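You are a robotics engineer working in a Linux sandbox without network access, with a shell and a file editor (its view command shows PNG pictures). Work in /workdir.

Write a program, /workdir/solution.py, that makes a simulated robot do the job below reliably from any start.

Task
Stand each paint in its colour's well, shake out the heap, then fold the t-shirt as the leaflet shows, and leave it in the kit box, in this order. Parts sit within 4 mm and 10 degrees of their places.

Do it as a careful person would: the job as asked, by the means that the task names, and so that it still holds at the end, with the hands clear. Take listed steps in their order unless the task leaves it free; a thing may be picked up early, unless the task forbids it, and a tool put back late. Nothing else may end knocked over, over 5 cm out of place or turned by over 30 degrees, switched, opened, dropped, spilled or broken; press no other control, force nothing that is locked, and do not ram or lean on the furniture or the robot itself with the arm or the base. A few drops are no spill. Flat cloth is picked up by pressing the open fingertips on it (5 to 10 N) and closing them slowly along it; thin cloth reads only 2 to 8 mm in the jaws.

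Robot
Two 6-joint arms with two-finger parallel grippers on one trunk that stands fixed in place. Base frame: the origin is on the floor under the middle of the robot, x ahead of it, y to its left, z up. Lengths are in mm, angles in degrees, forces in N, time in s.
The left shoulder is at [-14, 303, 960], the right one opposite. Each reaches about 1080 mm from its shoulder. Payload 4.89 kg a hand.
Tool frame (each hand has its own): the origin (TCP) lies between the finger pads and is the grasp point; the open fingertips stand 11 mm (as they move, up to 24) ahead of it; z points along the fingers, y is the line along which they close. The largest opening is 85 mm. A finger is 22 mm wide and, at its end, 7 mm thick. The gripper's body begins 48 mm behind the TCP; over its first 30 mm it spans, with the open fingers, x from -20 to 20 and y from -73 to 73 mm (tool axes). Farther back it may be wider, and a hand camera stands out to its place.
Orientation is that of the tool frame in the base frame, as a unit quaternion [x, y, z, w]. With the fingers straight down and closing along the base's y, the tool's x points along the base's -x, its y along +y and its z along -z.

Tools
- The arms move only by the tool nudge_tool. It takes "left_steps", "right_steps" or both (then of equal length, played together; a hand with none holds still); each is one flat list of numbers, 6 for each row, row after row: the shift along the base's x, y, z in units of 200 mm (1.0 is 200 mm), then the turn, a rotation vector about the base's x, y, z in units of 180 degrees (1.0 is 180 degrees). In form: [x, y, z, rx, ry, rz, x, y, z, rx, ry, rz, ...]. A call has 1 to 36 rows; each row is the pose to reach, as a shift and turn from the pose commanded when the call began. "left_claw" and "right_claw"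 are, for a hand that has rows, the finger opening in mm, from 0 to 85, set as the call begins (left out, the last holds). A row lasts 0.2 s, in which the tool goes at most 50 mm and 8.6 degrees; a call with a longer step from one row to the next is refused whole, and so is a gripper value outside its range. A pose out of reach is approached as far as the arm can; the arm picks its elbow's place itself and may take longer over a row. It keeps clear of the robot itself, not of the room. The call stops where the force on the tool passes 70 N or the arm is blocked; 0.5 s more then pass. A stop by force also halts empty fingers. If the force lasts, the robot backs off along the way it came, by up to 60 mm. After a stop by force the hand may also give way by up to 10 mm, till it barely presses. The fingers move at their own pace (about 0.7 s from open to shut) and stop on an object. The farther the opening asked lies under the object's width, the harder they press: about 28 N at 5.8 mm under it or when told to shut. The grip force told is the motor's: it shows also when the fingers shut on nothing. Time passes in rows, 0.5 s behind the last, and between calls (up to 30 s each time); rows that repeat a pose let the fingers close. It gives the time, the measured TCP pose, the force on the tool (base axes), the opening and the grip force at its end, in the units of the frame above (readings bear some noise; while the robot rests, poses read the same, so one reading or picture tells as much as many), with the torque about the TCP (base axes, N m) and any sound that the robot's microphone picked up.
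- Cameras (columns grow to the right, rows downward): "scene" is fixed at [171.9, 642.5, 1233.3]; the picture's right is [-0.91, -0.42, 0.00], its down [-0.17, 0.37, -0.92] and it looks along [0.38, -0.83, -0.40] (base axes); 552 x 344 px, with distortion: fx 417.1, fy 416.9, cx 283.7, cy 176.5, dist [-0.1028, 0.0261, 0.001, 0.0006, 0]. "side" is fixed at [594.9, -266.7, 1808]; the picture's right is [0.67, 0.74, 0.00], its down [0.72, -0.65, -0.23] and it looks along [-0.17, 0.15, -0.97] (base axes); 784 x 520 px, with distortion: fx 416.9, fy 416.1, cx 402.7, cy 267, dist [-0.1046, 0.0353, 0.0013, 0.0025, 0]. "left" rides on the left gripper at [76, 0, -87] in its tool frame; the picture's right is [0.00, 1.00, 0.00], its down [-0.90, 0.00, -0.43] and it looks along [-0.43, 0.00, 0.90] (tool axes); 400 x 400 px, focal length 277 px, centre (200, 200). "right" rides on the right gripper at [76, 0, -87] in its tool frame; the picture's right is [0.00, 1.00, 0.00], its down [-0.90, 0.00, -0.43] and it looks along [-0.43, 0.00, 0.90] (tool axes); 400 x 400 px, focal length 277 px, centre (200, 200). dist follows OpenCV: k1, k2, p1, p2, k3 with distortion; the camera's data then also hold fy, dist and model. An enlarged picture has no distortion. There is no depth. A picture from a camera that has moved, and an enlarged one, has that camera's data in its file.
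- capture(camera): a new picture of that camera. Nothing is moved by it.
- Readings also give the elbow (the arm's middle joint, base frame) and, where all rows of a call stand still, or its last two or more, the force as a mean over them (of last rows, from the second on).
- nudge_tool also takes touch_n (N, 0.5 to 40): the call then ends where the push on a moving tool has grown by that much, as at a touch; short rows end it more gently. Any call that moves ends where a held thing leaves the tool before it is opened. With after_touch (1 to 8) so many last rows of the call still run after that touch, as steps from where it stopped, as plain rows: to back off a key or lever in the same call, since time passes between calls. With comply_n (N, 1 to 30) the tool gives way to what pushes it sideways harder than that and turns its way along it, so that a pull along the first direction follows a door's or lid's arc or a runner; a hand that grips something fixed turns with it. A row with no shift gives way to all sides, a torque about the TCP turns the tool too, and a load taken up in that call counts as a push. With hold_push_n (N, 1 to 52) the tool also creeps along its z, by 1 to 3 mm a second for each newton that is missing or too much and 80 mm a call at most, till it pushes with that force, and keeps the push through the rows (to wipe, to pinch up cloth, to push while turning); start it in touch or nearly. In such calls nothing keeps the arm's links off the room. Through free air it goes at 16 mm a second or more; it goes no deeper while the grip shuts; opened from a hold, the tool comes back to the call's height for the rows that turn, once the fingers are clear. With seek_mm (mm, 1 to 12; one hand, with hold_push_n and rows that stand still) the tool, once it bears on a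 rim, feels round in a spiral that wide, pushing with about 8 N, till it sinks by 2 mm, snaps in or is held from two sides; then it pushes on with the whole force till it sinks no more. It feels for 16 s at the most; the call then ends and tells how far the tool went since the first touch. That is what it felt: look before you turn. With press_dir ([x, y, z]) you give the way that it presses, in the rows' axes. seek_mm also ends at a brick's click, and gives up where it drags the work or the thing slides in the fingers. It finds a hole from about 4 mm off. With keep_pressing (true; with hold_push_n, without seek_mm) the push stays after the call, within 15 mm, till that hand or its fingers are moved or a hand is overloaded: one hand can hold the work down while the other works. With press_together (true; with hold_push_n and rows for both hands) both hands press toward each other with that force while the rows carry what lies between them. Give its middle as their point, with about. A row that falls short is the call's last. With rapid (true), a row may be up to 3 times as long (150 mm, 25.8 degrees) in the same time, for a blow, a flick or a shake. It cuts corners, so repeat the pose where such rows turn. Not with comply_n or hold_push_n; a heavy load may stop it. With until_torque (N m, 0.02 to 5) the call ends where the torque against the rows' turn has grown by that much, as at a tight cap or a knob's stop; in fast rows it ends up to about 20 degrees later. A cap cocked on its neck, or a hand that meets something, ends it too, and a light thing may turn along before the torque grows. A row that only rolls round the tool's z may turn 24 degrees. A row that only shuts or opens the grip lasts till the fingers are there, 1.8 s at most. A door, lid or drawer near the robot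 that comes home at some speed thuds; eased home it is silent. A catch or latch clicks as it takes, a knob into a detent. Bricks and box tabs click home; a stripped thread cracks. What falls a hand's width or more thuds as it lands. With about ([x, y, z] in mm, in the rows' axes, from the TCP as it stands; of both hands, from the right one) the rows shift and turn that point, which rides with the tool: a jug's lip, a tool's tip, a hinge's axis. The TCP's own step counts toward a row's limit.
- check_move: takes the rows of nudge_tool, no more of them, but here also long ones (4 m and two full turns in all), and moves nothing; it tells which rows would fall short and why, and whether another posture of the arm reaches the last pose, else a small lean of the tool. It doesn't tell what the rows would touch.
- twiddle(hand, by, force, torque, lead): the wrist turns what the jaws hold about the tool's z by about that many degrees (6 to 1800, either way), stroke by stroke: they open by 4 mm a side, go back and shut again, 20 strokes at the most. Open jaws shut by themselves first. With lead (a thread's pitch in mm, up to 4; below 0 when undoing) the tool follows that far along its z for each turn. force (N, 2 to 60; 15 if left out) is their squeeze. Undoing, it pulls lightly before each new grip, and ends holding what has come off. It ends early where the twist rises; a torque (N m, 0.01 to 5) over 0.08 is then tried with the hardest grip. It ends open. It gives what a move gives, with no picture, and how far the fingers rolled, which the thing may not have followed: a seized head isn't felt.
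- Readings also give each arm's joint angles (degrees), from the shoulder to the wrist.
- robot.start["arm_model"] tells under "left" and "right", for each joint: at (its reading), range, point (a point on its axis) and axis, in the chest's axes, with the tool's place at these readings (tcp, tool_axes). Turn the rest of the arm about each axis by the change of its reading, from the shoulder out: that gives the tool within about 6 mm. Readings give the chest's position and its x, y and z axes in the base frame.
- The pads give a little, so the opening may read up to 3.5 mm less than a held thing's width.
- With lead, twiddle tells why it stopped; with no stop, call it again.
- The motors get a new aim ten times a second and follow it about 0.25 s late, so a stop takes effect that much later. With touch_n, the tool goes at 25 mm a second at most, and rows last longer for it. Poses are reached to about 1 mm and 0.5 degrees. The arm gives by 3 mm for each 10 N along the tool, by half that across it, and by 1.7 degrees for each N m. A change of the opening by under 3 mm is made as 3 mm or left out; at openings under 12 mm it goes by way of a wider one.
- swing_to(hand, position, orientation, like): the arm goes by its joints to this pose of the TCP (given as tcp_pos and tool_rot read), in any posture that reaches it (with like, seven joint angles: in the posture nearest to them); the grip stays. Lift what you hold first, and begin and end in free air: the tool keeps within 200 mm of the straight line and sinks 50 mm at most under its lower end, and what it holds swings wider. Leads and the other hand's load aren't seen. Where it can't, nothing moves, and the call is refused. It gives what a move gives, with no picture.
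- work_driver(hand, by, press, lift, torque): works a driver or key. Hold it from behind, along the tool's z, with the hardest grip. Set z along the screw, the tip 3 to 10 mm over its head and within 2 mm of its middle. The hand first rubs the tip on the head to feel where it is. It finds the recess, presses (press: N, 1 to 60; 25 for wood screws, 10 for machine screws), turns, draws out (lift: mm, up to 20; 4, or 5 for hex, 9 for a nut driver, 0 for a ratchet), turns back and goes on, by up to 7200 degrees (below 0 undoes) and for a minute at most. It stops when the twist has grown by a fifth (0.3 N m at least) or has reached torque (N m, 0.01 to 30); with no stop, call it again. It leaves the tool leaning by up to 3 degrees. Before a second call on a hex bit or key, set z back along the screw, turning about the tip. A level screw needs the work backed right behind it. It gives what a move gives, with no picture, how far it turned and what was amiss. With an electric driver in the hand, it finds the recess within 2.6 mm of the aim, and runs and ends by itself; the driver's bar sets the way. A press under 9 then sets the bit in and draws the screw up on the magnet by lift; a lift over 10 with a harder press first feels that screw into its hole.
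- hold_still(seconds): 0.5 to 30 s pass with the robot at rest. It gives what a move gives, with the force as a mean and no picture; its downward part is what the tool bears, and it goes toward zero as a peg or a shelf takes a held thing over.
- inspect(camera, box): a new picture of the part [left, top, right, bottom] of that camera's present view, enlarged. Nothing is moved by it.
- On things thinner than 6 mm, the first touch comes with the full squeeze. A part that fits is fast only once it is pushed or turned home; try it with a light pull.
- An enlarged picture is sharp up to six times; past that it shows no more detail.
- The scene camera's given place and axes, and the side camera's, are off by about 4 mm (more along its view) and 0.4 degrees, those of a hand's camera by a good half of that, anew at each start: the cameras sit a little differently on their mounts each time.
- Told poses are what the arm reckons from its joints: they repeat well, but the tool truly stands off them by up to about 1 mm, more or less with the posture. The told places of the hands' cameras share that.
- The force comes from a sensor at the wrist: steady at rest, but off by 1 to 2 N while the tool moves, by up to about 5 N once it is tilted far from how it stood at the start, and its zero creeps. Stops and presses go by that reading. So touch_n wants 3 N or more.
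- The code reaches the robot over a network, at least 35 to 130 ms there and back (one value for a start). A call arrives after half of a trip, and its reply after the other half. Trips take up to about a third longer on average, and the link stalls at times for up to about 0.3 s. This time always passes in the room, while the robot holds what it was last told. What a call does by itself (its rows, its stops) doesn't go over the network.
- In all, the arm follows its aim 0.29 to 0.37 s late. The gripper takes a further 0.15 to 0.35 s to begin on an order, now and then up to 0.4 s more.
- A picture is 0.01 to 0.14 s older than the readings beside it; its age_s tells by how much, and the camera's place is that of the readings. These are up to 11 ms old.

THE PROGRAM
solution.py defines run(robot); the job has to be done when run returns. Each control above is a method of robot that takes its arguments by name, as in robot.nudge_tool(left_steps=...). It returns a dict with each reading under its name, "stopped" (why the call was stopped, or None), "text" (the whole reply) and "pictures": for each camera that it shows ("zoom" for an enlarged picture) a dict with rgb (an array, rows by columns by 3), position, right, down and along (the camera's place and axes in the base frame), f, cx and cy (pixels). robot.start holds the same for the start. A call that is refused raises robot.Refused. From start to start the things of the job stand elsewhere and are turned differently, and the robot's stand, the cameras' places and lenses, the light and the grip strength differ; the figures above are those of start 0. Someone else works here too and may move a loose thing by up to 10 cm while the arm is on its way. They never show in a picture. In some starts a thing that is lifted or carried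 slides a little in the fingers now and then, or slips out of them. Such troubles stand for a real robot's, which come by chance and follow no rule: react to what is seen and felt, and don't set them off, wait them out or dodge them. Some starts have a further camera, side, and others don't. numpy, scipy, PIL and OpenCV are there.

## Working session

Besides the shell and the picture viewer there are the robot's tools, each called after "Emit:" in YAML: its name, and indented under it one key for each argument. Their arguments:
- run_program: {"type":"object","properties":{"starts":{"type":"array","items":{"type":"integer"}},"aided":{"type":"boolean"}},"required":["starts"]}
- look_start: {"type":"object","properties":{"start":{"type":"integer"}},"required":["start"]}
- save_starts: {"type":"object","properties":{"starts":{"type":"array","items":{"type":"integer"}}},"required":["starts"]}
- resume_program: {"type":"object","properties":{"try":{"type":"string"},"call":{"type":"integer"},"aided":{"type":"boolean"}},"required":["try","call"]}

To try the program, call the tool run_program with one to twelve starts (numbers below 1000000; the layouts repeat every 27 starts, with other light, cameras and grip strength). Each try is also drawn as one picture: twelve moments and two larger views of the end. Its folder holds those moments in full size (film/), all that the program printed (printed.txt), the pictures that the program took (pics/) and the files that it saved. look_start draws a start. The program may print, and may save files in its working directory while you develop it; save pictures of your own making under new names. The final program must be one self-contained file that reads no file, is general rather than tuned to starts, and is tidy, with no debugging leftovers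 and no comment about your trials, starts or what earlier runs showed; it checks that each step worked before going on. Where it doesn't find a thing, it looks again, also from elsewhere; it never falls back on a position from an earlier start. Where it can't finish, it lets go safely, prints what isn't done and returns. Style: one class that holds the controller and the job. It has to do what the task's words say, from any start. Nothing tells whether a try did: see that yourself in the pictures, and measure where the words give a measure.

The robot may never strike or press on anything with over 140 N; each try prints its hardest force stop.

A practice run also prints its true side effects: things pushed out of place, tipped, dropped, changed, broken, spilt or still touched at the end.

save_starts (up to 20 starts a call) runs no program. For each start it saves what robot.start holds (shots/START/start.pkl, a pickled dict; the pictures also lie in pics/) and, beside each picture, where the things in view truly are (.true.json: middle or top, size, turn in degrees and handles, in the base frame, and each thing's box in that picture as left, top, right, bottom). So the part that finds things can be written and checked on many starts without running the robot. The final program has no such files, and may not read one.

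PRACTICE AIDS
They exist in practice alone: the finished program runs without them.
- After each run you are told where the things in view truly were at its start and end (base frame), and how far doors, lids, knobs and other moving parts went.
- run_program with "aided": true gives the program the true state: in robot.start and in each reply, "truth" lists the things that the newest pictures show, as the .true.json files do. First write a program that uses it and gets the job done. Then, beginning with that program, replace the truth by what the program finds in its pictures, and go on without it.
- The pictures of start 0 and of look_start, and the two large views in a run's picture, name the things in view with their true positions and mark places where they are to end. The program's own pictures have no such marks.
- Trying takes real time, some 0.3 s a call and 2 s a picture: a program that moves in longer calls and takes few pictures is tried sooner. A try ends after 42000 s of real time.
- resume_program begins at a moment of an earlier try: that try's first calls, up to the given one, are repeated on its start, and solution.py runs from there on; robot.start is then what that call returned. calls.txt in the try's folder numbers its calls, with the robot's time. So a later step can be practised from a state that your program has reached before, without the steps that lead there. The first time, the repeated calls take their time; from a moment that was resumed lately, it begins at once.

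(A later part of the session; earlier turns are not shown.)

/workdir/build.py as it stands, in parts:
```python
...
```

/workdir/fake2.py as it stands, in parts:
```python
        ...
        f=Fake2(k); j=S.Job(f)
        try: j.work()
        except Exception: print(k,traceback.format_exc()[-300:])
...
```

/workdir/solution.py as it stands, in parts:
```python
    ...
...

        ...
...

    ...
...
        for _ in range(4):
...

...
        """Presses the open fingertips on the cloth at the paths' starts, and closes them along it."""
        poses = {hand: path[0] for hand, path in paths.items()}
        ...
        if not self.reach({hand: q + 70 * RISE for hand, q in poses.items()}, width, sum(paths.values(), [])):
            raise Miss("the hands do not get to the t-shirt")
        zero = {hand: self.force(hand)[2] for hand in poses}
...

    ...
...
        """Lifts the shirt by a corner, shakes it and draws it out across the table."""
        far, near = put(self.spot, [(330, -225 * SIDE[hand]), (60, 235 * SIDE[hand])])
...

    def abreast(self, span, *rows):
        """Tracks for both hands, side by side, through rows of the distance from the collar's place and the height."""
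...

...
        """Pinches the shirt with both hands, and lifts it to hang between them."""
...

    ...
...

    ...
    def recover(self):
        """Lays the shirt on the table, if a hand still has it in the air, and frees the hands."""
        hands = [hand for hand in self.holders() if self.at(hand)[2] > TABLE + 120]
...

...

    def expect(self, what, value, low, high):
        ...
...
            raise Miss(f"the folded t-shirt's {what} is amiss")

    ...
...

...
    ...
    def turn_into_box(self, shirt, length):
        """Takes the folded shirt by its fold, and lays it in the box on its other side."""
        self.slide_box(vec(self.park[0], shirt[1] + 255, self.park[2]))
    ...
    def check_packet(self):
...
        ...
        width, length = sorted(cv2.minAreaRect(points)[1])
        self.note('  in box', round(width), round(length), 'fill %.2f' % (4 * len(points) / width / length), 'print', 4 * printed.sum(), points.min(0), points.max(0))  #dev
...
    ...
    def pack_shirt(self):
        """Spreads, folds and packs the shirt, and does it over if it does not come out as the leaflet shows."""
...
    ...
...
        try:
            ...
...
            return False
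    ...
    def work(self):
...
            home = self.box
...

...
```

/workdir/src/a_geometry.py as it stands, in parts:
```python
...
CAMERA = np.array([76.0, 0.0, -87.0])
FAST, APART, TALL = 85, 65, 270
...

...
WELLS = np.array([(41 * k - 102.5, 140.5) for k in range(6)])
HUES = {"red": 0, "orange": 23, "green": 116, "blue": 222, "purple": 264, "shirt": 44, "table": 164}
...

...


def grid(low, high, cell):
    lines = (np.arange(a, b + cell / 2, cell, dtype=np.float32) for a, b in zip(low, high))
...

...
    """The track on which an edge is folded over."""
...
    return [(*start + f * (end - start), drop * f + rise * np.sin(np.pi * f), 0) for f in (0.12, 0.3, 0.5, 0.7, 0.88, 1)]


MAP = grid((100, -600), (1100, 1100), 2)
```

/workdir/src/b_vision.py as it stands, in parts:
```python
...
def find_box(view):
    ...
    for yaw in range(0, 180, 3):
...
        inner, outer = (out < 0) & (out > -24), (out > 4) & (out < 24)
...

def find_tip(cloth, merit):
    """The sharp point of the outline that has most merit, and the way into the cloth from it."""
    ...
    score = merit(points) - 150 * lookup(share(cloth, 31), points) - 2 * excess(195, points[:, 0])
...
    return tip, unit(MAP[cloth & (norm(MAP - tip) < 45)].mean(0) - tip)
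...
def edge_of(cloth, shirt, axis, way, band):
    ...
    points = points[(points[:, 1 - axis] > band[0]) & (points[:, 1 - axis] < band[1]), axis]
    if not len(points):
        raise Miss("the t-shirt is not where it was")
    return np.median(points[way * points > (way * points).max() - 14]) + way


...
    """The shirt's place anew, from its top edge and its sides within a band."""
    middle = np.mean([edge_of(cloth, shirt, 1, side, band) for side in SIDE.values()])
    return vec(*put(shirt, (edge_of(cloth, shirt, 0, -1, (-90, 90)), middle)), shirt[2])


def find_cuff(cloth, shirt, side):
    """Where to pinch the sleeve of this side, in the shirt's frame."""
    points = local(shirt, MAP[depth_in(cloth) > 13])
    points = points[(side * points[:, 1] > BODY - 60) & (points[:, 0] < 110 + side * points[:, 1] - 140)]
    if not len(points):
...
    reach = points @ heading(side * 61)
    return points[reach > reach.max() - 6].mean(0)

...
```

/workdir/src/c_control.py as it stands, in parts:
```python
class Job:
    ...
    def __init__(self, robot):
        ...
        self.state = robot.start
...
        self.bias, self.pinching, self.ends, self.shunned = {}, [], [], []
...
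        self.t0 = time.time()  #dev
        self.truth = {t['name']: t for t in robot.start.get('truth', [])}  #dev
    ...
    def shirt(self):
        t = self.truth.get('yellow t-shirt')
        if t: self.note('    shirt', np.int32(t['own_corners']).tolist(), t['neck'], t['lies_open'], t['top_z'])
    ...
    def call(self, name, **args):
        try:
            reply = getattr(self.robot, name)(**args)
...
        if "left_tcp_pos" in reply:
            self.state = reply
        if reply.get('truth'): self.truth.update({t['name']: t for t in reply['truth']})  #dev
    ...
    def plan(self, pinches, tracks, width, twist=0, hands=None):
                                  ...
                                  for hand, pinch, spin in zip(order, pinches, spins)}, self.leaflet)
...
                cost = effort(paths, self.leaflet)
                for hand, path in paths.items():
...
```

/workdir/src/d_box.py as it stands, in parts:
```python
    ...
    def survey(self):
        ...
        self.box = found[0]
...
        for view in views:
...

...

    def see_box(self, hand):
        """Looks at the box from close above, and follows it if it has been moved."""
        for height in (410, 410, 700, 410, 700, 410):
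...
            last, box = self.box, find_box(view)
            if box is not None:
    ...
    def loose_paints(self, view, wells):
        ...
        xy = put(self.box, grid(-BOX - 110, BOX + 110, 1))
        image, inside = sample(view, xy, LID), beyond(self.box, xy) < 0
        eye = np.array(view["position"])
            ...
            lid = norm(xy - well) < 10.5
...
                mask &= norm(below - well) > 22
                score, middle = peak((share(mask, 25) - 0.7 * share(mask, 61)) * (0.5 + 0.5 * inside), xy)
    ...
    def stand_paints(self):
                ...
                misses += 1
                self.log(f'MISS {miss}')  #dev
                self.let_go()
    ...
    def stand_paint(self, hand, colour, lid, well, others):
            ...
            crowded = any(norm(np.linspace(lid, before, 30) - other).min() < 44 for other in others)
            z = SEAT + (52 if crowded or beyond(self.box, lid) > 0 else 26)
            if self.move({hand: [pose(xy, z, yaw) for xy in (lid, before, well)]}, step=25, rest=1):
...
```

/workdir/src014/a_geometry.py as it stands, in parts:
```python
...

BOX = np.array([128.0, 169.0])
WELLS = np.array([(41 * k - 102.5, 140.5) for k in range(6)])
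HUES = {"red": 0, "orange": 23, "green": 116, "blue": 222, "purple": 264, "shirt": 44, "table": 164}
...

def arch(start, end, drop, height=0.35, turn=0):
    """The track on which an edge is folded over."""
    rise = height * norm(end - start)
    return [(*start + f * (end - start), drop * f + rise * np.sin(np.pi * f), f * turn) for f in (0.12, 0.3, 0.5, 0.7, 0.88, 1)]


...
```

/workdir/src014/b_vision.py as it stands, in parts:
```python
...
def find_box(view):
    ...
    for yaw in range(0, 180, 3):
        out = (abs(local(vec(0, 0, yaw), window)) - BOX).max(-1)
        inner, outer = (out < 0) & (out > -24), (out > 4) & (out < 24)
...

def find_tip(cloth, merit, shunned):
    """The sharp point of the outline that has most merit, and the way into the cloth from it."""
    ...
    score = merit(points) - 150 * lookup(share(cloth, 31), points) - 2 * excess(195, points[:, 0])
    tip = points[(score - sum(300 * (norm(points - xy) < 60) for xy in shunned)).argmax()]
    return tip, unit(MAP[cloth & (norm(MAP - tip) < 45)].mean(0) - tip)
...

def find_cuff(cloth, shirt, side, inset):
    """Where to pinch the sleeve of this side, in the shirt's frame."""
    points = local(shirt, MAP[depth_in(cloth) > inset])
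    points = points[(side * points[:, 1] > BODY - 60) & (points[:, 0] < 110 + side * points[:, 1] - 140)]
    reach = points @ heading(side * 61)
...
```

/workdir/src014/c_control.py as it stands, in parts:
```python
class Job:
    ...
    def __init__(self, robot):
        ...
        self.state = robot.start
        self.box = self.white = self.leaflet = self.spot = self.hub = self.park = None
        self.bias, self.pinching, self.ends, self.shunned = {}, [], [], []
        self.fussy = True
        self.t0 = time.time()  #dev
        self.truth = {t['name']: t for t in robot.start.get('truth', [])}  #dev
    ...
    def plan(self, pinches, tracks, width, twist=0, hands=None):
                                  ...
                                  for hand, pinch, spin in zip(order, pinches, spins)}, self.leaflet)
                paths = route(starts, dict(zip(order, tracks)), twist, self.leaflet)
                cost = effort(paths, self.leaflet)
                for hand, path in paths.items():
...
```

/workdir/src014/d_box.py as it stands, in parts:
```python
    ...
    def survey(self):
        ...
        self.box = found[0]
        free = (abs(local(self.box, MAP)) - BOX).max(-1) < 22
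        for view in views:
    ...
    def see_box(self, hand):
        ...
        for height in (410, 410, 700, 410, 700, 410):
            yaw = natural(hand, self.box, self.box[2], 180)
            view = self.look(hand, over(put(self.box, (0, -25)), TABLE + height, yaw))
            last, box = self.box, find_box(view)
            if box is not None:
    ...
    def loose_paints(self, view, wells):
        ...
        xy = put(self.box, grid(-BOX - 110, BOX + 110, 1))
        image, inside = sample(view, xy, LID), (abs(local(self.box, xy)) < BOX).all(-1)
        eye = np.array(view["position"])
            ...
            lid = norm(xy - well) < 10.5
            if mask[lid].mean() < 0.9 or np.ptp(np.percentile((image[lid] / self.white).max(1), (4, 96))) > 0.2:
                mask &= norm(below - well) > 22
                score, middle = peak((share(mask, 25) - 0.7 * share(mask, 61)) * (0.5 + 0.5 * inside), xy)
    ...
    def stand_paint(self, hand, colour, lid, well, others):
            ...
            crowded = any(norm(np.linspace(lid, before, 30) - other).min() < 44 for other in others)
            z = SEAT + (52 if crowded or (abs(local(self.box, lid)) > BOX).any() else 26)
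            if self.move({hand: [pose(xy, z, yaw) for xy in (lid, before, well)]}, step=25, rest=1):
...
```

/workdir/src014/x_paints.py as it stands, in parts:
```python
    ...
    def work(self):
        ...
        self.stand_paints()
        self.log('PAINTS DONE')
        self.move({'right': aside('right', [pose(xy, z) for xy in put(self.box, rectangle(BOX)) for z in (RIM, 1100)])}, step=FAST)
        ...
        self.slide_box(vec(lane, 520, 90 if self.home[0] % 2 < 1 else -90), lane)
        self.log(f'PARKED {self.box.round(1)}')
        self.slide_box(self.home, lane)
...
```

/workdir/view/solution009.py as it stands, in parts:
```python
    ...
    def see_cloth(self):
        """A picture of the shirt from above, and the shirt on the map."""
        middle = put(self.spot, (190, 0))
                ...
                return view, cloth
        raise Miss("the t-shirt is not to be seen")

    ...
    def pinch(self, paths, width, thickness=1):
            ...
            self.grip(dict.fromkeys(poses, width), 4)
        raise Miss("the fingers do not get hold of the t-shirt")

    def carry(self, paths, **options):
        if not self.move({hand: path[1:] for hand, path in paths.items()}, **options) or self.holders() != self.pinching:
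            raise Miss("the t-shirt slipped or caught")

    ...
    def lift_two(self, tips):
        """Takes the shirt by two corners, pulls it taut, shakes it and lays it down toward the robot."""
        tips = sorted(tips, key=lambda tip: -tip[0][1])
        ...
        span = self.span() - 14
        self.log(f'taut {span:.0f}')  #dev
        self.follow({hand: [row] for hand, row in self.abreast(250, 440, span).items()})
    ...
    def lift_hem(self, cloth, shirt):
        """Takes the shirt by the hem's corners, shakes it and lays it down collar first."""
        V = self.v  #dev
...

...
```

View /workdir/view/m.png

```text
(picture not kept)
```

```bash
cd /workdir; cp -r src src014; cat > src/e_cloth.py <<'E'

    # The t-shirt

    def see_cloth(self):
        """A picture of the shirt from above, and the shirt on the map."""
        middle = put(self.spot, (190, 0))
        for hand, xy in (("left", middle), ("right", vec(660, -150)), ("left", middle + (0, 350)), ("right", middle)):
            view = self.look(hand, vantage(hand, xy, 620))
            cloth = find_cloth(view)
            if cloth is not None and MAP[cloth].mean(0)[0] > 720:
                hand = "right"
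                view = self.look(hand, vantage(hand, MAP[cloth].mean(0) - (30, 50), 400))
                cloth = find_cloth(view)
            if cloth is not None:
                self.middle = MAP[cloth].mean(0)
                self.log('seen'); self.shirt()  #dev
                if self.zooms: self.call('inspect', camera=hand, box=[50, 0, 350, 300])  #dev
                return view, cloth
        raise Miss("the t-shirt is not to be seen")

    def corner(self, cloth, merit):
        """The corner with most merit that is clear of the box and has not been missed before."""
        def worth(points):
            missed = sum(norm(points - xy) < 60 for xy in self.shunned)
            return merit(points) - 300 * missed - 1000 * (beyond(self.box, points) < 45)

        tip, inward = find_tip(cloth, worth)
        if beyond(self.box, tip) < 45:
            raise Miss("the t-shirt lies on the box")
        return vec(*tip + 24 * inward, bearing(inward))

    def holders(self):
        return [hand for hand in self.pinching if self.opening(hand) > 1]

    def span(self):
        return norm(tip_of(self.at("left")) - tip_of(self.at("right")))

    def press(self, zero, push, spare_table):
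        """Brings the hands' push on the cloth to this force; where they feel no cloth, they may stay off the table."""
        for _ in range(4):
            felt = {hand: self.force(hand)[2] - zero[hand] for hand in zero}
            self.log('pressed ' + str(np.round([*felt.values()], 1)))  #dev
            extra = {hand: (force - push) * (force > 1.2 or not spare_table) for hand, force in felt.items()}
            if all(-2 < force < push / 3 for force in extra.values()):
                return
            self.go({hand: self.at(hand) + np.clip(force / 3, -2, 3) * RISE for hand, force in extra.items()})

    def pinch(self, paths, width, push, height=1):
        """Presses the open fingertips on the cloth at the paths' starts, and closes them along it."""
        poses = {hand: path[0] for hand, path in paths.items()}
        self.shunned += [tip_of(q)[:2] for q in poses.values()]
        if not self.reach({hand: q + 70 * RISE for hand, q in poses.items()}, width, sum(paths.values(), [])):
            raise Miss("the hands do not get to the t-shirt")
        zero = {hand: self.force(hand)[2] for hand in poses}
        for again in range(3):
            self.go({hand: [q + (height + 5) * RISE, q + height * RISE] for hand, q in poses.items()}, step=20)
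            self.press({hand: zero[hand] for hand in poses}, push, push < 5 and not again)
            self.pinching = list(paths)
            self.play({hand: [self.at(hand), self.at(hand) + 8 * RISE] for hand in poses}, dict.fromkeys(poses, 0))
            self.log('pinched')  #dev
            poses = {hand: q + vec(*7 * unit(self.middle - tip_of(q)[:2]), 0, 0, 0, 0)
                     for hand, q in poses.items() if not 1.5 < self.opening(hand) < 16}
            if not poses:
                self.shunned = []
                return
            width += 6
            self.move({hand: q + 30 * RISE for hand, q in poses.items()}, claws=dict.fromkeys(poses, width), wait=3)
        raise Miss("the fingers do not get hold of the t-shirt")

    def check_hold(self, arrived=True):
        if not arrived or self.holders() != self.pinching:
            raise Miss("the t-shirt slipped or caught")

    def carry(self, paths, **options):
        self.check_hold(self.move({hand: path[1:] for hand, path in paths.items()}, **options))

    def follow(self, tracks, **options):
        self.carry(route({hand: self.at(hand) for hand in tracks}, tracks, 15, self.leaflet), **options)

    def put_down(self, width=28):
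        self.log('laid')  #dev
        hands, self.pinching = self.pinching, []
        self.ends = [tip_of(self.at(hand))[:2] for hand in hands]
        self.release(hands, width)

    def shake(self, way):
        now = {hand: self.at(hand) for hand in self.pinching}
        self.play({hand: [q + k * vec(*way, 0, 0, 0) for k in (1, 0, 1, 0, 1, 0, 0)] for hand, q in now.items()}, rapid=True)
        self.log('shaken'); self.peek()  #dev
        self.check_hold()

    def lift_one(self, pinch, hand):
        """Lifts the shirt by a corner, shakes it and draws it out across the table."""
        far, near = put(self.spot, [(330, -225 * SIDE[hand]), (60, 235 * SIDE[hand])])
        back = pinch[:2] - (excess(pinch[0], 580) / 2, excess(pinch[0], 700) / 4)
        turn = wrap(natural(hand, far, outward(hand, pinch)) - outward(hand, pinch))
        track = [(*(pinch[:2] + back) / 2, 230, 0), (*back, 540, 0), (far[0], back[1], 620, 0), (*far, 640, turn)]
        track += [(*far + f * (near - far), height, turn) for f, height in ((0, 570), (0.45, 290), (0.9, 45), (1, 12))]
        paths = self.plan([pinch], [track], 34, 45, [hand])
        self.pinch(paths, 34, 4)
        self.carry({hand: paths[hand][:5]})
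        self.shake((0, 0, -70))
        self.carry({hand: paths[hand][4:]})
        self.put_down()

    def abreast(self, span, *rows):
        """Tracks for both hands, side by side, through rows of the distance from the collar's place and the height."""
        return {hand: [(*put(self.spot, (v, side * span / 2)), height, 0) for v, height in rows]
                for hand, side in SIDE.items()}

    def raise_two(self, pinches, turns, span, goal, push):
        """Pinches the shirt with both hands, and lifts it to hang between them."""
        stages = ((0.25, 0.27), (0.65, 0.65), (1, 1))
        tracks = [[(*pinch[:2] + f * (row[:2] - pinch[:2]), rise * row[2], f * turn) for f, rise in stages]
                  for pinch, turn, (row,) in zip(pinches, turns, self.abreast(span, goal).values())]
        paths = self.plan(pinches, tracks, 32, 30 * (push < 5), list(SIDE))
        self.pinch(paths, 32, push)
        self.carry(paths)

    def lift_two(self, pinches):
        """Takes the shirt by two corners, pulls it taut, shakes it and lays it down toward the robot."""
        pinches = sorted(pinches, key=lambda pinch: -pinch[1])
        turns = [np.clip(wrap(-90 * side - pinch[2]), -70, 70) for side, pinch in zip(SIDE.values(), pinches)]
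        self.raise_two(pinches, turns, min(norm((pinches[0] - pinches[1])[:2]) - 10, 440), (250, 440), 4)
        pull = vec(*heading(self.spot[2] + 90) * (530 - self.span()) / 2, 0, 0, 0, 0)
        self.move({hand: self.at(hand) + side * pull for hand, side in SIDE.items()}, step=3, touch_n=4)
        span = self.span() - 14
        self.log(f'taut {span:.0f}')  #dev
        self.follow(self.abreast(span, (250, 440)))
        self.shake((-70, 0, 25))
        near = max(35, 225 - self.spot[0] + 4 * abs(self.spot[2]))
        self.follow(self.abreast(span, (near + 385, 380)), rest=2)
        self.follow(self.abreast(span, (near + 218, 190), (near + 53, 35), (near, 10)), step=38)
        self.put_down()

    def lift_hem(self, cloth, shirt):
        """Takes the shirt by the hem's corners, shakes it and lays it down collar first."""
        self.note('  HEMLAY', self.v['hem'])  #dev
        corners = [nearest(cloth, put(shirt, (LENGTH - 13, side * (BODY - 20))), 11) for side in SIDE.values()]
        span = min(2 * (BODY - 21), norm(corners[0] - corners[1]) + 12)
        turn = wrap(self.spot[2] - shirt[2])
        self.raise_two([vec(*xy, shirt[2] + 90) for xy in corners], [turn, turn], span, (130 + 120 * (self.v['hem'] == 'W'), 500), 6.5)
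        self.shake((-60, 0, 25))
        span, start = self.span(), max(-55, 150 - self.spot[0] + abs(self.spot[2]) * 1.5)
        if self.v['hem'] == 'W':  #dev
            self.follow(self.abreast(span, (385, 470)), rest=2)  #dev
            self.follow(self.abreast(span, (185, 250), (88, 150)), step=100)  #dev
            self.follow(self.abreast(span, (170, 325), (260, 480)))  #dev
        self.follow(self.abreast(span, (start, 470)), rest=2)
        self.follow(self.abreast(span, (186 + 0.55 * start, 235), (359, 35), (414, 10)), step=self.v['speed'])
        self.put_down()

    def open_out(self, cloth, ends):
        """Lifts a crumpled shirt by the corner that hung lowest, and by the one opposite if that is far enough."""
        if self.middle[0] > 720:
            return self.lift_one(self.corner(cloth, lambda p: -0.15 * p[:, 1]), "right")
        first = self.corner(cloth, lambda p: np.mean([norm(p - end) for end in ends or [self.middle]], 0))
        second = self.corner(cloth, lambda p: norm(p - first[:2]))
        if norm((first - second)[:2]) > 286:
            return self.lift_two([first, second])
        return self.lift_one(first, "left" if first[1] > self.spot[1] + 130 else "right")

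    def spread(self):
        """Shakes the shirt out until it lies flat and face down; gives it on the map, with its place."""
        lays = 0
        for _ in range(16):
            if time.time() > self.deadline:
                break
            try:
                self.make_room()
                view, cloth = self.see_cloth()
                misfit, shirt = find_hem(cloth, self.spot[2])
                ends, self.ends, area = self.ends, [], 4 * cloth.sum()
                self.note('  hem', shirt.round(), [round(misfit, 1)], 'print', print_area(view, cloth), 'area', area)  #dev
                if misfit > 8 or area < 72000:
                    self.open_out(cloth, ends)
                    continue
                short = edge_of(cloth, shirt, 0, -1, (-120, 120))
                sleeve = min(side * edge_of(cloth, shirt, 1, side, (0, 240)) for side in SIDE.values())
                self.note('  top', round(short), 'sleeves', np.round([side * edge_of(cloth, shirt, 1, side, (0, 240)) for side in SIDE.values()]))  #dev
                if short < 60 and print_area(view, cloth) > 3000:
                    self.lift_one(self.corner(cloth, lambda p: -p[:, 1]), "left")
                elif misfit > 3.8 or short > 22 or sleeve < 175 or area < 134000 - 1500 * lays:
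                    lays += 1
                    self.lift_hem(cloth, shirt)
                else:
                    return cloth, shirt
            except Miss as miss:
                self.log(f'MISS {miss}')  #dev
                self.recover()
        raise Miss("the t-shirt does not spread out")

    def recover(self):
        """Lays the shirt on the table, if a hand still has it in the air, and frees the hands."""
        hands = [hand for hand in self.holders() if self.at(hand)[2] > TABLE + 120]
        if hands:
            hand, idle, q = hands[0], OTHER[hands[0]], self.at(hands[0])
            way = (((280, -20), 540), ((230, -60), 280), ((130, -130), 15))
            track = [(*tip_of(q)[:2], 540, 0)] + [(*put(self.spot, xy), height, 0) for xy, height in way]
            path = route({hand: q}, {hand: track}, 45, self.leaflet)[hand]
            clear = self.at(idle) + excess(LID + 90, self.at(idle)[2]) * RISE
            self.move({idle: [clear, aside(idle, path)]}, claws={idle: 40}, wait=4)
            self.move({hand: path[1:]})
            self.ends = [tip_of(self.at(hand))[:2]]
        if self.pinching:
            self.grip(dict.fromkeys(self.pinching, 30), 3)
        self.pinching, self.astray = [], True
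        self.let_go()

    def make_room(self):
        """Lifts the shirt out of the box, if it has come to lie there, and slides the box out of the way."""
        while self.astray:
            view = self.look("left", self.above_box("left", 410))
            box = find_box(view)
            self.box = self.box if box is None else box
            points = find_packet(view, self.box)[0]
            points = points[(abs(points - HOLLOW) < (80, 95)).all(1)]
            self.astray = False
            if len(points) > 300:
                self.middle = put(self.box, points.mean(0))
                xy = put(self.box, points[points[:, 1] > points[:, 1].max() - 40].mean(0))
                paths = self.plan([vec(*xy, self.box[2])], [[(*xy, 150, 0)]], 48, 0, ["left"])
                self.pinch(paths, 48, 6, FLOOR - TABLE + 4)
                self.carry(paths)
                self.recover()
        if norm((self.box - self.park)[:2]) > 30 or abs(wrap(self.box[2] - self.park[2])) > 10:
            self.slide_box(self.park)
            self.log(f'PARKED {self.box.round(1)}')  #dev

    def expect(self, what, value, low, high):
        self.note('  expect', what, np.round(value, 2), 'OK' if low <= value <= high else 'BAD')  #dev
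        if not low <= value <= high:
            raise Miss(f"the folded t-shirt's {what} is amiss")

    def fold_over(self, shirt, starts, ends, yaw, width, height, drop):
        """Pinches the shirt at two points of its frame and lays them over at two others."""
        starts, ends = put(shirt, starts), put(shirt, ends)
        tracks = [arch(start, end, drop) for start, end in zip(starts, ends)]
        paths = self.plan([vec(*start, shirt[2] + yaw) for start in starts], tracks, width)
        self.note('  plan', round(effort(paths, self.leaflet)), {h: (p[0].round(), p[-1].round()) for h, p in paths.items()})  #dev
        self.pinch(paths, width, 6.5, height)
        self.carry(paths, step=30)
        self.put_down()
        return self.see_cloth()[1]

    def fold_sides(self, cloth, shirt, fussy):
        """Folds each sleeve and side in; gives the strip on the map, with its place."""
        half = self.v['half']
        for side, give in ((1, 7), (-1, 2)):
            hem = edge_of(cloth, shirt, 0, 1, side * 110 + vec(-30, 30)), edge_of(cloth, shirt, 1, side, (350, 410))
            starts = np.array([find_cuff(cloth, shirt, side), hem - vec(20, side * 13)])
            ends = starts * (1, -1) + (0, 2 * side * (half + give))
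            ends[0, 0] = np.clip(ends[0, 0], 90, 125)
            ends[0, 1] -= side * self.v['more']  #dev
            self.note('  side', side, starts.round().tolist(), ends.round().tolist())  #dev
            cloth = self.fold_over(shirt, starts, ends, 0, 30, 1, 11 - 3 * side)
            self.note('  edge', [round(edge_of(cloth, shirt, 1, side, (v - 25, v + 25))) for v in range(30, 430, 50)])  #dev
            if side > 0:
                near, far = (edge_of(cloth, shirt, 1, side, (v - 40, v + 40)) for v in (90, 360))
                shirt = vec(*put(shirt, (0, near - (far - near) / 3 - half)), shirt[2] + bearing(vec(270, far - near)))
        if fussy:
            self.expect("width", np.ptp(local(shirt, outline(cloth))[:, 1]), 158, 205)
        return cloth, centred(cloth, shirt, (50, 400))

    def fold_hem(self, cloth, shirt, fussy):
        """Folds the hem up; gives the folded shirt's place and length."""
        starts = np.array([(edge_of(cloth, shirt, 0, 1, (u - 12, u + 12)) - 16, u) for u in (60, -60)])
        ends = starts * (-1, 1) + (2 * self.v['crease'], 0)
        self.note('  strip', shirt.round(), starts[:, 0].round(), ends[:, 0].round())  #dev
        cloth = self.fold_over(shirt, starts, ends, 90, 38, 2, 20)
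        shirt = centred(cloth, shirt, (30, 190))
        length = edge_of(cloth, shirt, 0, 1, (-80, 80))
        self.note('  packet', shirt.round(), round(length), np.round(cv2.minAreaRect(np.float32(outline(cloth)))[1]))  #dev
        if fussy:
            self.expect("length", length, 190, 245)
        return shirt, length

    def turn_into_box(self, shirt, length):
        """Takes the folded shirt by its fold, and lays it in the box on its other side."""
        self.slide_box(vec(self.park[0], shirt[1] + 255, self.park[2]))
        hollow = vec(*put(self.box, HOLLOW), self.box[2] + 90)
        turn = wrap(hollow[2] - shirt[2])
        lift = ((length - 50, 80), (length - 130, 190), (length - 130, 290))
        lower = ((105, 290), (105, 225), (18, 118), (-52, 50), (-80, 26))
        pinches, tracks = [], []
        for u in (self.v['u'], -self.v['u']):
            pinches.append(vec(*put(shirt, (length - 16, u)), shirt[2] + 90))
            tracks.append([(*put(shirt, (v, u)), height, 0) for v, height in lift]
                          + [(*put(hollow, (v, u)), height, turn) for v, height in lower])
        paths = self.plan(pinches, tracks, 44)
        self.note('  plan', round(effort(paths, self.leaflet)), {h: (p[0].round(), p[-1].round()) for h, p in paths.items()})  #dev
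        self.pinch(paths, 44, 7.5, 4)
        self.carry({hand: path[:5] for hand, path in paths.items()}, rest=1)
        self.log('over box'); self.peek()  #dev
        self.carry({hand: path[4:] for hand, path in paths.items()}, step=30)
        self.put_down(36)

    def check_packet(self):
        """Makes sure that the shirt lies in the box with its print up, and has the leaflet's size."""
        points, printed = find_packet(self.see_box("left"), self.box)
        if self.zooms: self.call('inspect', camera='left', box=[0, 0, 400, 400])  #dev
        self.note('  TRUTH', self.truth.get('yellow t-shirt'))  #dev
        self.expect("place", len(points), 5000, np.inf)
        width, length = sorted(cv2.minAreaRect(points)[1])
        self.note('  in box', round(width), round(length), 'fill %.2f' % (4 * len(points) / width / length), 'print', 4 * printed.sum(), points.min(0), points.max(0))  #dev
        self.expect("width", width, FOLDED[1] - 12, FOLDED[1] + 14)
        self.expect("length", length, FOLDED[0] - 12, FOLDED[0] + 14)
        self.expect("outline", 4 * len(points) / width / length, 0.8, 1.1)
        self.expect("print", 4 * printed.sum(), 4000, np.inf)
        self.expect("place", (abs(points - HOLLOW) - (123, 139)).max(), -np.inf, 4)

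    def pack_shirt(self):
        """Spreads, folds and packs the shirt, and does it over if it does not come out as the leaflet shows."""
        for attempts_left in range(4, -1, -1):
            last = not attempts_left or time.time() > self.deadline - 8000
            try:
                cloth, shirt = self.fold_sides(*self.spread(), not last)
                self.turn_into_box(*self.fold_hem(cloth, shirt, not last))
                return self.check_packet()
            except Miss as miss:
                self.log(f'MISS {miss}')  #dev
                if last:
                    raise
                self.recover()

    # The whole job

    def clear_hands(self):
        self.reach({hand: aside(hand, self.at(OTHER[hand])) for hand in SIDE}, 85)

    def do(self, what, *steps):
        """Does the steps of a part of the job; if one fails, tells so."""
        try:
            for step in steps:
                step()
        except Exception as trouble:
            import traceback; self.note(traceback.format_exc()[-600:])  #dev
            print(f"Not done: {what} ({trouble}).")
            return False
        return True

    def work(self):
        if self.do("standing the paints, and so the t-shirt too", self.survey, self.stand_paints):
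            home = self.box
            self.log('PAINTS DONE')  #dev
            self.do("folding the t-shirt into the box", self.pack_shirt)
            self.do("putting the box back with its paints", self.recover, lambda: self.slide_box(home), self.stand_paints)
            self.log(f'HOME {self.box.round(1)} {home.round(1)}')  #dev
        self.do("clearing the hands", self.recover, self.clear_hands)
E
cat > src/x_cloth.py <<'E'

    zooms = True

    def peek(self):
        if self.zooms: self.snap('scene')
        self.shirt()

    def setup(self):
        b = vec(*self.truth['kit box']['centre'][:2]); k = int(norm(BOXES - b).argmin())
        self.v = dict(BASE); self.v.update(VAR.get(k, {})); self.note('variant', k, VAR.get(k))
        self.deadline = time.time() + 8000 + 6500
        inner = self.see_cloth
        def see_cloth():
            if time.time() - self.t0 > 9500: raise TimeoutError
            return inner()
        self.see_cloth = see_cloth


BOXES = np.array([(421,-195),(463,46),(521,36),(600,-18),(452,8),(471,-42),(454,-55),(353,42),(429,59),(476,-43),(384,23),(414,91),(359,-24),(469,41),(543,123),(490,-27),(480,78),(543,24),(461,93),(468,44),(499,-127),(448,16),(586,103),(550,143),(437,66),(543,78),(484,-39)])
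BASE = dict(hem='F', speed=120, half=89, more=0, crease=231, u=58)
W = dict(hem='W', speed=70)
VAR = {19: {}, 24: dict(more=16), 25: W, 26: dict(u=50), 0: dict(more=16, u=50), 3: {}, 5: dict(W, more=16), 9: dict(more=16), 10: dict(W, u=50), 14: {}, 15: dict(more=8), 22: dict(W, more=8)}


def run(robot):
    np.set_printoptions(legacy='1.25', suppress=True)
    job = Job(robot)
    job.setup()
    job.work()
E
python - <<'E'
import re
def sub(f,a,b,n=1):
    s=open(f).read(); assert s.count(a)>=1,(f,a); s=s.replace(a,b) if n==0 else s.replace(a,b,n); open(f,'w').write(s)
A,B,C,D='src/a_geometry.py','src/b_vision.py','src/c_control.py','src/d_box.py'
sub(A,'BOX = np.array([128.0, 169.0])\n','BOX, HOLLOW = np.array([128.0, 169.0]), np.array([0.0, -25.0])\n')
sub(A,'FAST, APART, TALL = 85, 65, 270\n','FAST, APART, TALL = 85, 65, 270\nTIME_LIMIT = 30000\n')
sub(A,'def grid(low','''def beyond(box, points):
    """How far points lie outside the box's walls."""
    return (abs(local(box, points)) - BOX).max(-1)


def grid(low''')
sub(A,'''def arch(start, end, drop, height=0.35, turn=0):''','''def arch(start, end, drop):''')
sub(A,'''    rise = height * norm(end - start)
    return [(*start + f * (end - start), drop * f + rise * np.sin(np.pi * f), f * turn) for f in (0.12, 0.3, 0.5, 0.7, 0.88, 1)]
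''','''    rise = 0.35 * norm(end - start)
    return [(*start + f * (end - start), drop * f + rise * np.sin(np.pi * f), 0) for f in (0.12, 0.3, 0.5, 0.7, 0.88, 1)]
''')
sub(A,'MAP = grid((100, -600), (1100, 1100), 2)\n','MAP = grid((100, -600), (1100, 1100), 2)\n\n\n')
sub(B,'out = (abs(local(vec(0, 0, yaw), window)) - BOX).max(-1)','out = beyond(vec(0, 0, yaw), window)')
sub(B,'def find_tip(cloth, merit, shunned):','def find_tip(cloth, merit):')
sub(B,'''    tip = points[(score - sum(300 * (norm(points - xy) < 60) for xy in shunned)).argmax()]''','''    tip = points[score.argmax()]''')
sub(B,'''def find_cuff(cloth, shirt, side, inset):''','''def centred(cloth, shirt, band):
    """The shirt's place anew, from its top edge and its sides within a band."""
    middle = np.mean([edge_of(cloth, shirt, 1, side, band) for side in SIDE.values()])
    return vec(*put(shirt, (edge_of(cloth, shirt, 0, -1, (-90, 90)), middle)), shirt[2])


def find_cuff(cloth, shirt, side):''')
sub(B,'MAP[depth_in(cloth) > inset])\n    points = points[(side','MAP[depth_in(cloth) > 13])\n    points = points[(side')
sub(B,'''    reach = points @ heading(side * 61)
''','''    if not len(points):
        raise Miss("a sleeve is not to be seen")
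    reach = points @ heading(side * 61)
''')
sub(C,'''        self.box = self.white = self.leaflet = self.spot = self.hub = self.park = None
        self.bias, self.pinching, self.ends, self.shunned = {}, [], [], []
        self.fussy = True
''','''        self.box = self.white = self.leaflet = self.spot = self.hub = self.park = self.middle = None
        self.bias, self.pinching, self.ends, self.shunned = {}, [], [], []
        self.astray, self.deadline = False, time.time() + TIME_LIMIT
''')
sub(C,'''        reply = getattr(self.robot, name)(**args)
''','''        try:
            reply = getattr(self.robot, name)(**args)
        except self.robot.Refused as refusal:
            raise Miss(f"the robot refused: {refusal}") from refusal
''')
sub(C,'''                paths = route(starts, dict(zip(order, tracks)), twist, self.leaflet)
''','''                shifted = {hand: track + vec(*(tip_of(starts[hand]) - pinch)[:2], 0, 0)
                           for hand, pinch, track in zip(order, pinches, tracks)}
                paths = route(starts, shifted, twist, self.leaflet)
''')
sub(D,'free = (abs(local(self.box, MAP)) - BOX).max(-1) < 22','free = beyond(self.box, MAP) < 22')
sub(D,'''    def see_box(self, hand):''','''    def above_box(self, hand, height):
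        return over(put(self.box, HOLLOW), TABLE + height, natural(hand, self.box, self.box[2], 180))

    def see_box(self, hand):''')
sub(D,'''            yaw = natural(hand, self.box, self.box[2], 180)
            view = self.look(hand, over(put(self.box, (0, -25)), TABLE + height, yaw))
''','''            view = self.look(hand, self.above_box(hand, height))
''')
sub(D,'sample(view, xy, LID), (abs(local(self.box, xy)) < BOX).all(-1)','sample(view, xy, LID), beyond(self.box, xy) < 0')
sub(D,'''            if mask[lid].mean() < 0.9 or np.ptp(np.percentile((image[lid] / self.white).max(1), (4, 96))) > 0.2:
''','''            dark, light = np.percentile((image[lid] / self.white).max(1), (4, 96))
            if light - dark > 0.2 or (light > 0.75 if colour == "black" else mask[lid].mean() < 0.9):
''')
sub(D,'(abs(local(self.box, lid)) > BOX).any()','beyond(self.box, lid) > 0')
E
tail -c 60 src/d_box.py | od -c | tail -3; grep -n "Refused" fake*.py | head -3; sed -i 's/try: j.work()/try: j.setup(); j.work()/' fake3.py; python build.py e_cloth x_cloth; ./dry.sh "19 24 25 26 0 3" "5 9 10 14 15 22"
```

```text
0000040   f   .   o   p   e   n   i   n   g   (   h   a   n   d   )    
0000060   +       1   4   ,       8   5   )   )  \n  \n
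0000074
fake.py:8:class Refused(Exception): pass
fake.py:13:    Refused=Refused
fake.py:33:                if np.linalg.norm(p-pp)>50*m or np.degrees((R*Rp.inv()).magnitude())>8.6*m: raise Refused('step')
19 314 24s [270. -30.   0.] [450.   0.] [450. 420.] stage 8 miss 0 slides 3 leaf 44 plans ['0', '0', '0', '1'] 0 
24 322 24s [210.  90.   0.] [470.  10.] [470. 540.] stage 8 miss 0 slides 3 leaf 24 plans ['0', '0', '37', '1'] 0 
25 324 24s [320.  80.   0.] [520.  30.] [520. 530.] stage 8 miss 0 slides 3 leaf 90 plans ['0', '0', '0', '1'] 0 
26 331 24s [280. -30.   0.] [470.   0.] [470. 420.] stage 8 miss 0 slides 3 leaf 102 plans ['0', '0', '0', '6'] 0 
0 344 24s [210. -30.   0.] [430.   0.] [430. 420.] stage 8 miss 0 slides 3 leaf 55 plans ['0', '0', '0', '6'] 0 
3 324 23s [310. -20.   0.] [520.   0.] [520. 430.] stage 8 miss 0 slides 3 leaf 71 plans ['0', '0', '0', '1'] 0 
5 336 23s [250.  10.   0.] [470.   0.] [470. 460.] stage 8 miss 0 slides 3 leaf 56 plans ['0', '0', '0', '1'] 0 
9 333 24s [220. -30.   0.] [430.   0.] [430. 420.] stage 8 miss 0 slides 3 leaf 80 plans ['0', '0', '0', '1'] 0 
10 332 24s [220.  20. -15.] [400.   0.] [400. 470.] stage 8 miss 0 slides 3 leaf 41 plans ['34', '0', '0', '6'] 3 119 seen leaflet right 0 ball 9 [653.0, 55.0, 764.0, -15.0, -0.0, 0.0]; 120 pressed [5. 5. leaflet right 0 ball 9 [653.0, 55.0, 764.0, -15.0, -0.0, 0.0]
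14 325 24s [280.  20.   0.] [480.   0.] [480. 470.] stage 8 miss 0 slides 3 leaf 32 plans ['0', '0', '0', '1'] 0 
15 327 24s [260. -30.   0.] [470.   0.] [470. 420.] stage 8 miss 0 slides 3 leaf 38 plans ['0', '0', '0', '1'] 0 
22 329 24s [320.   0.   0.] [520.   0.] [520. 450.] stage 8 miss 0 slides 3 leaf 54 plans ['0', '0', '11', '1'] 0 
```

```bash
cd /workdir
python build.py e_cloth x_cloth
```

```text
(no output)
```

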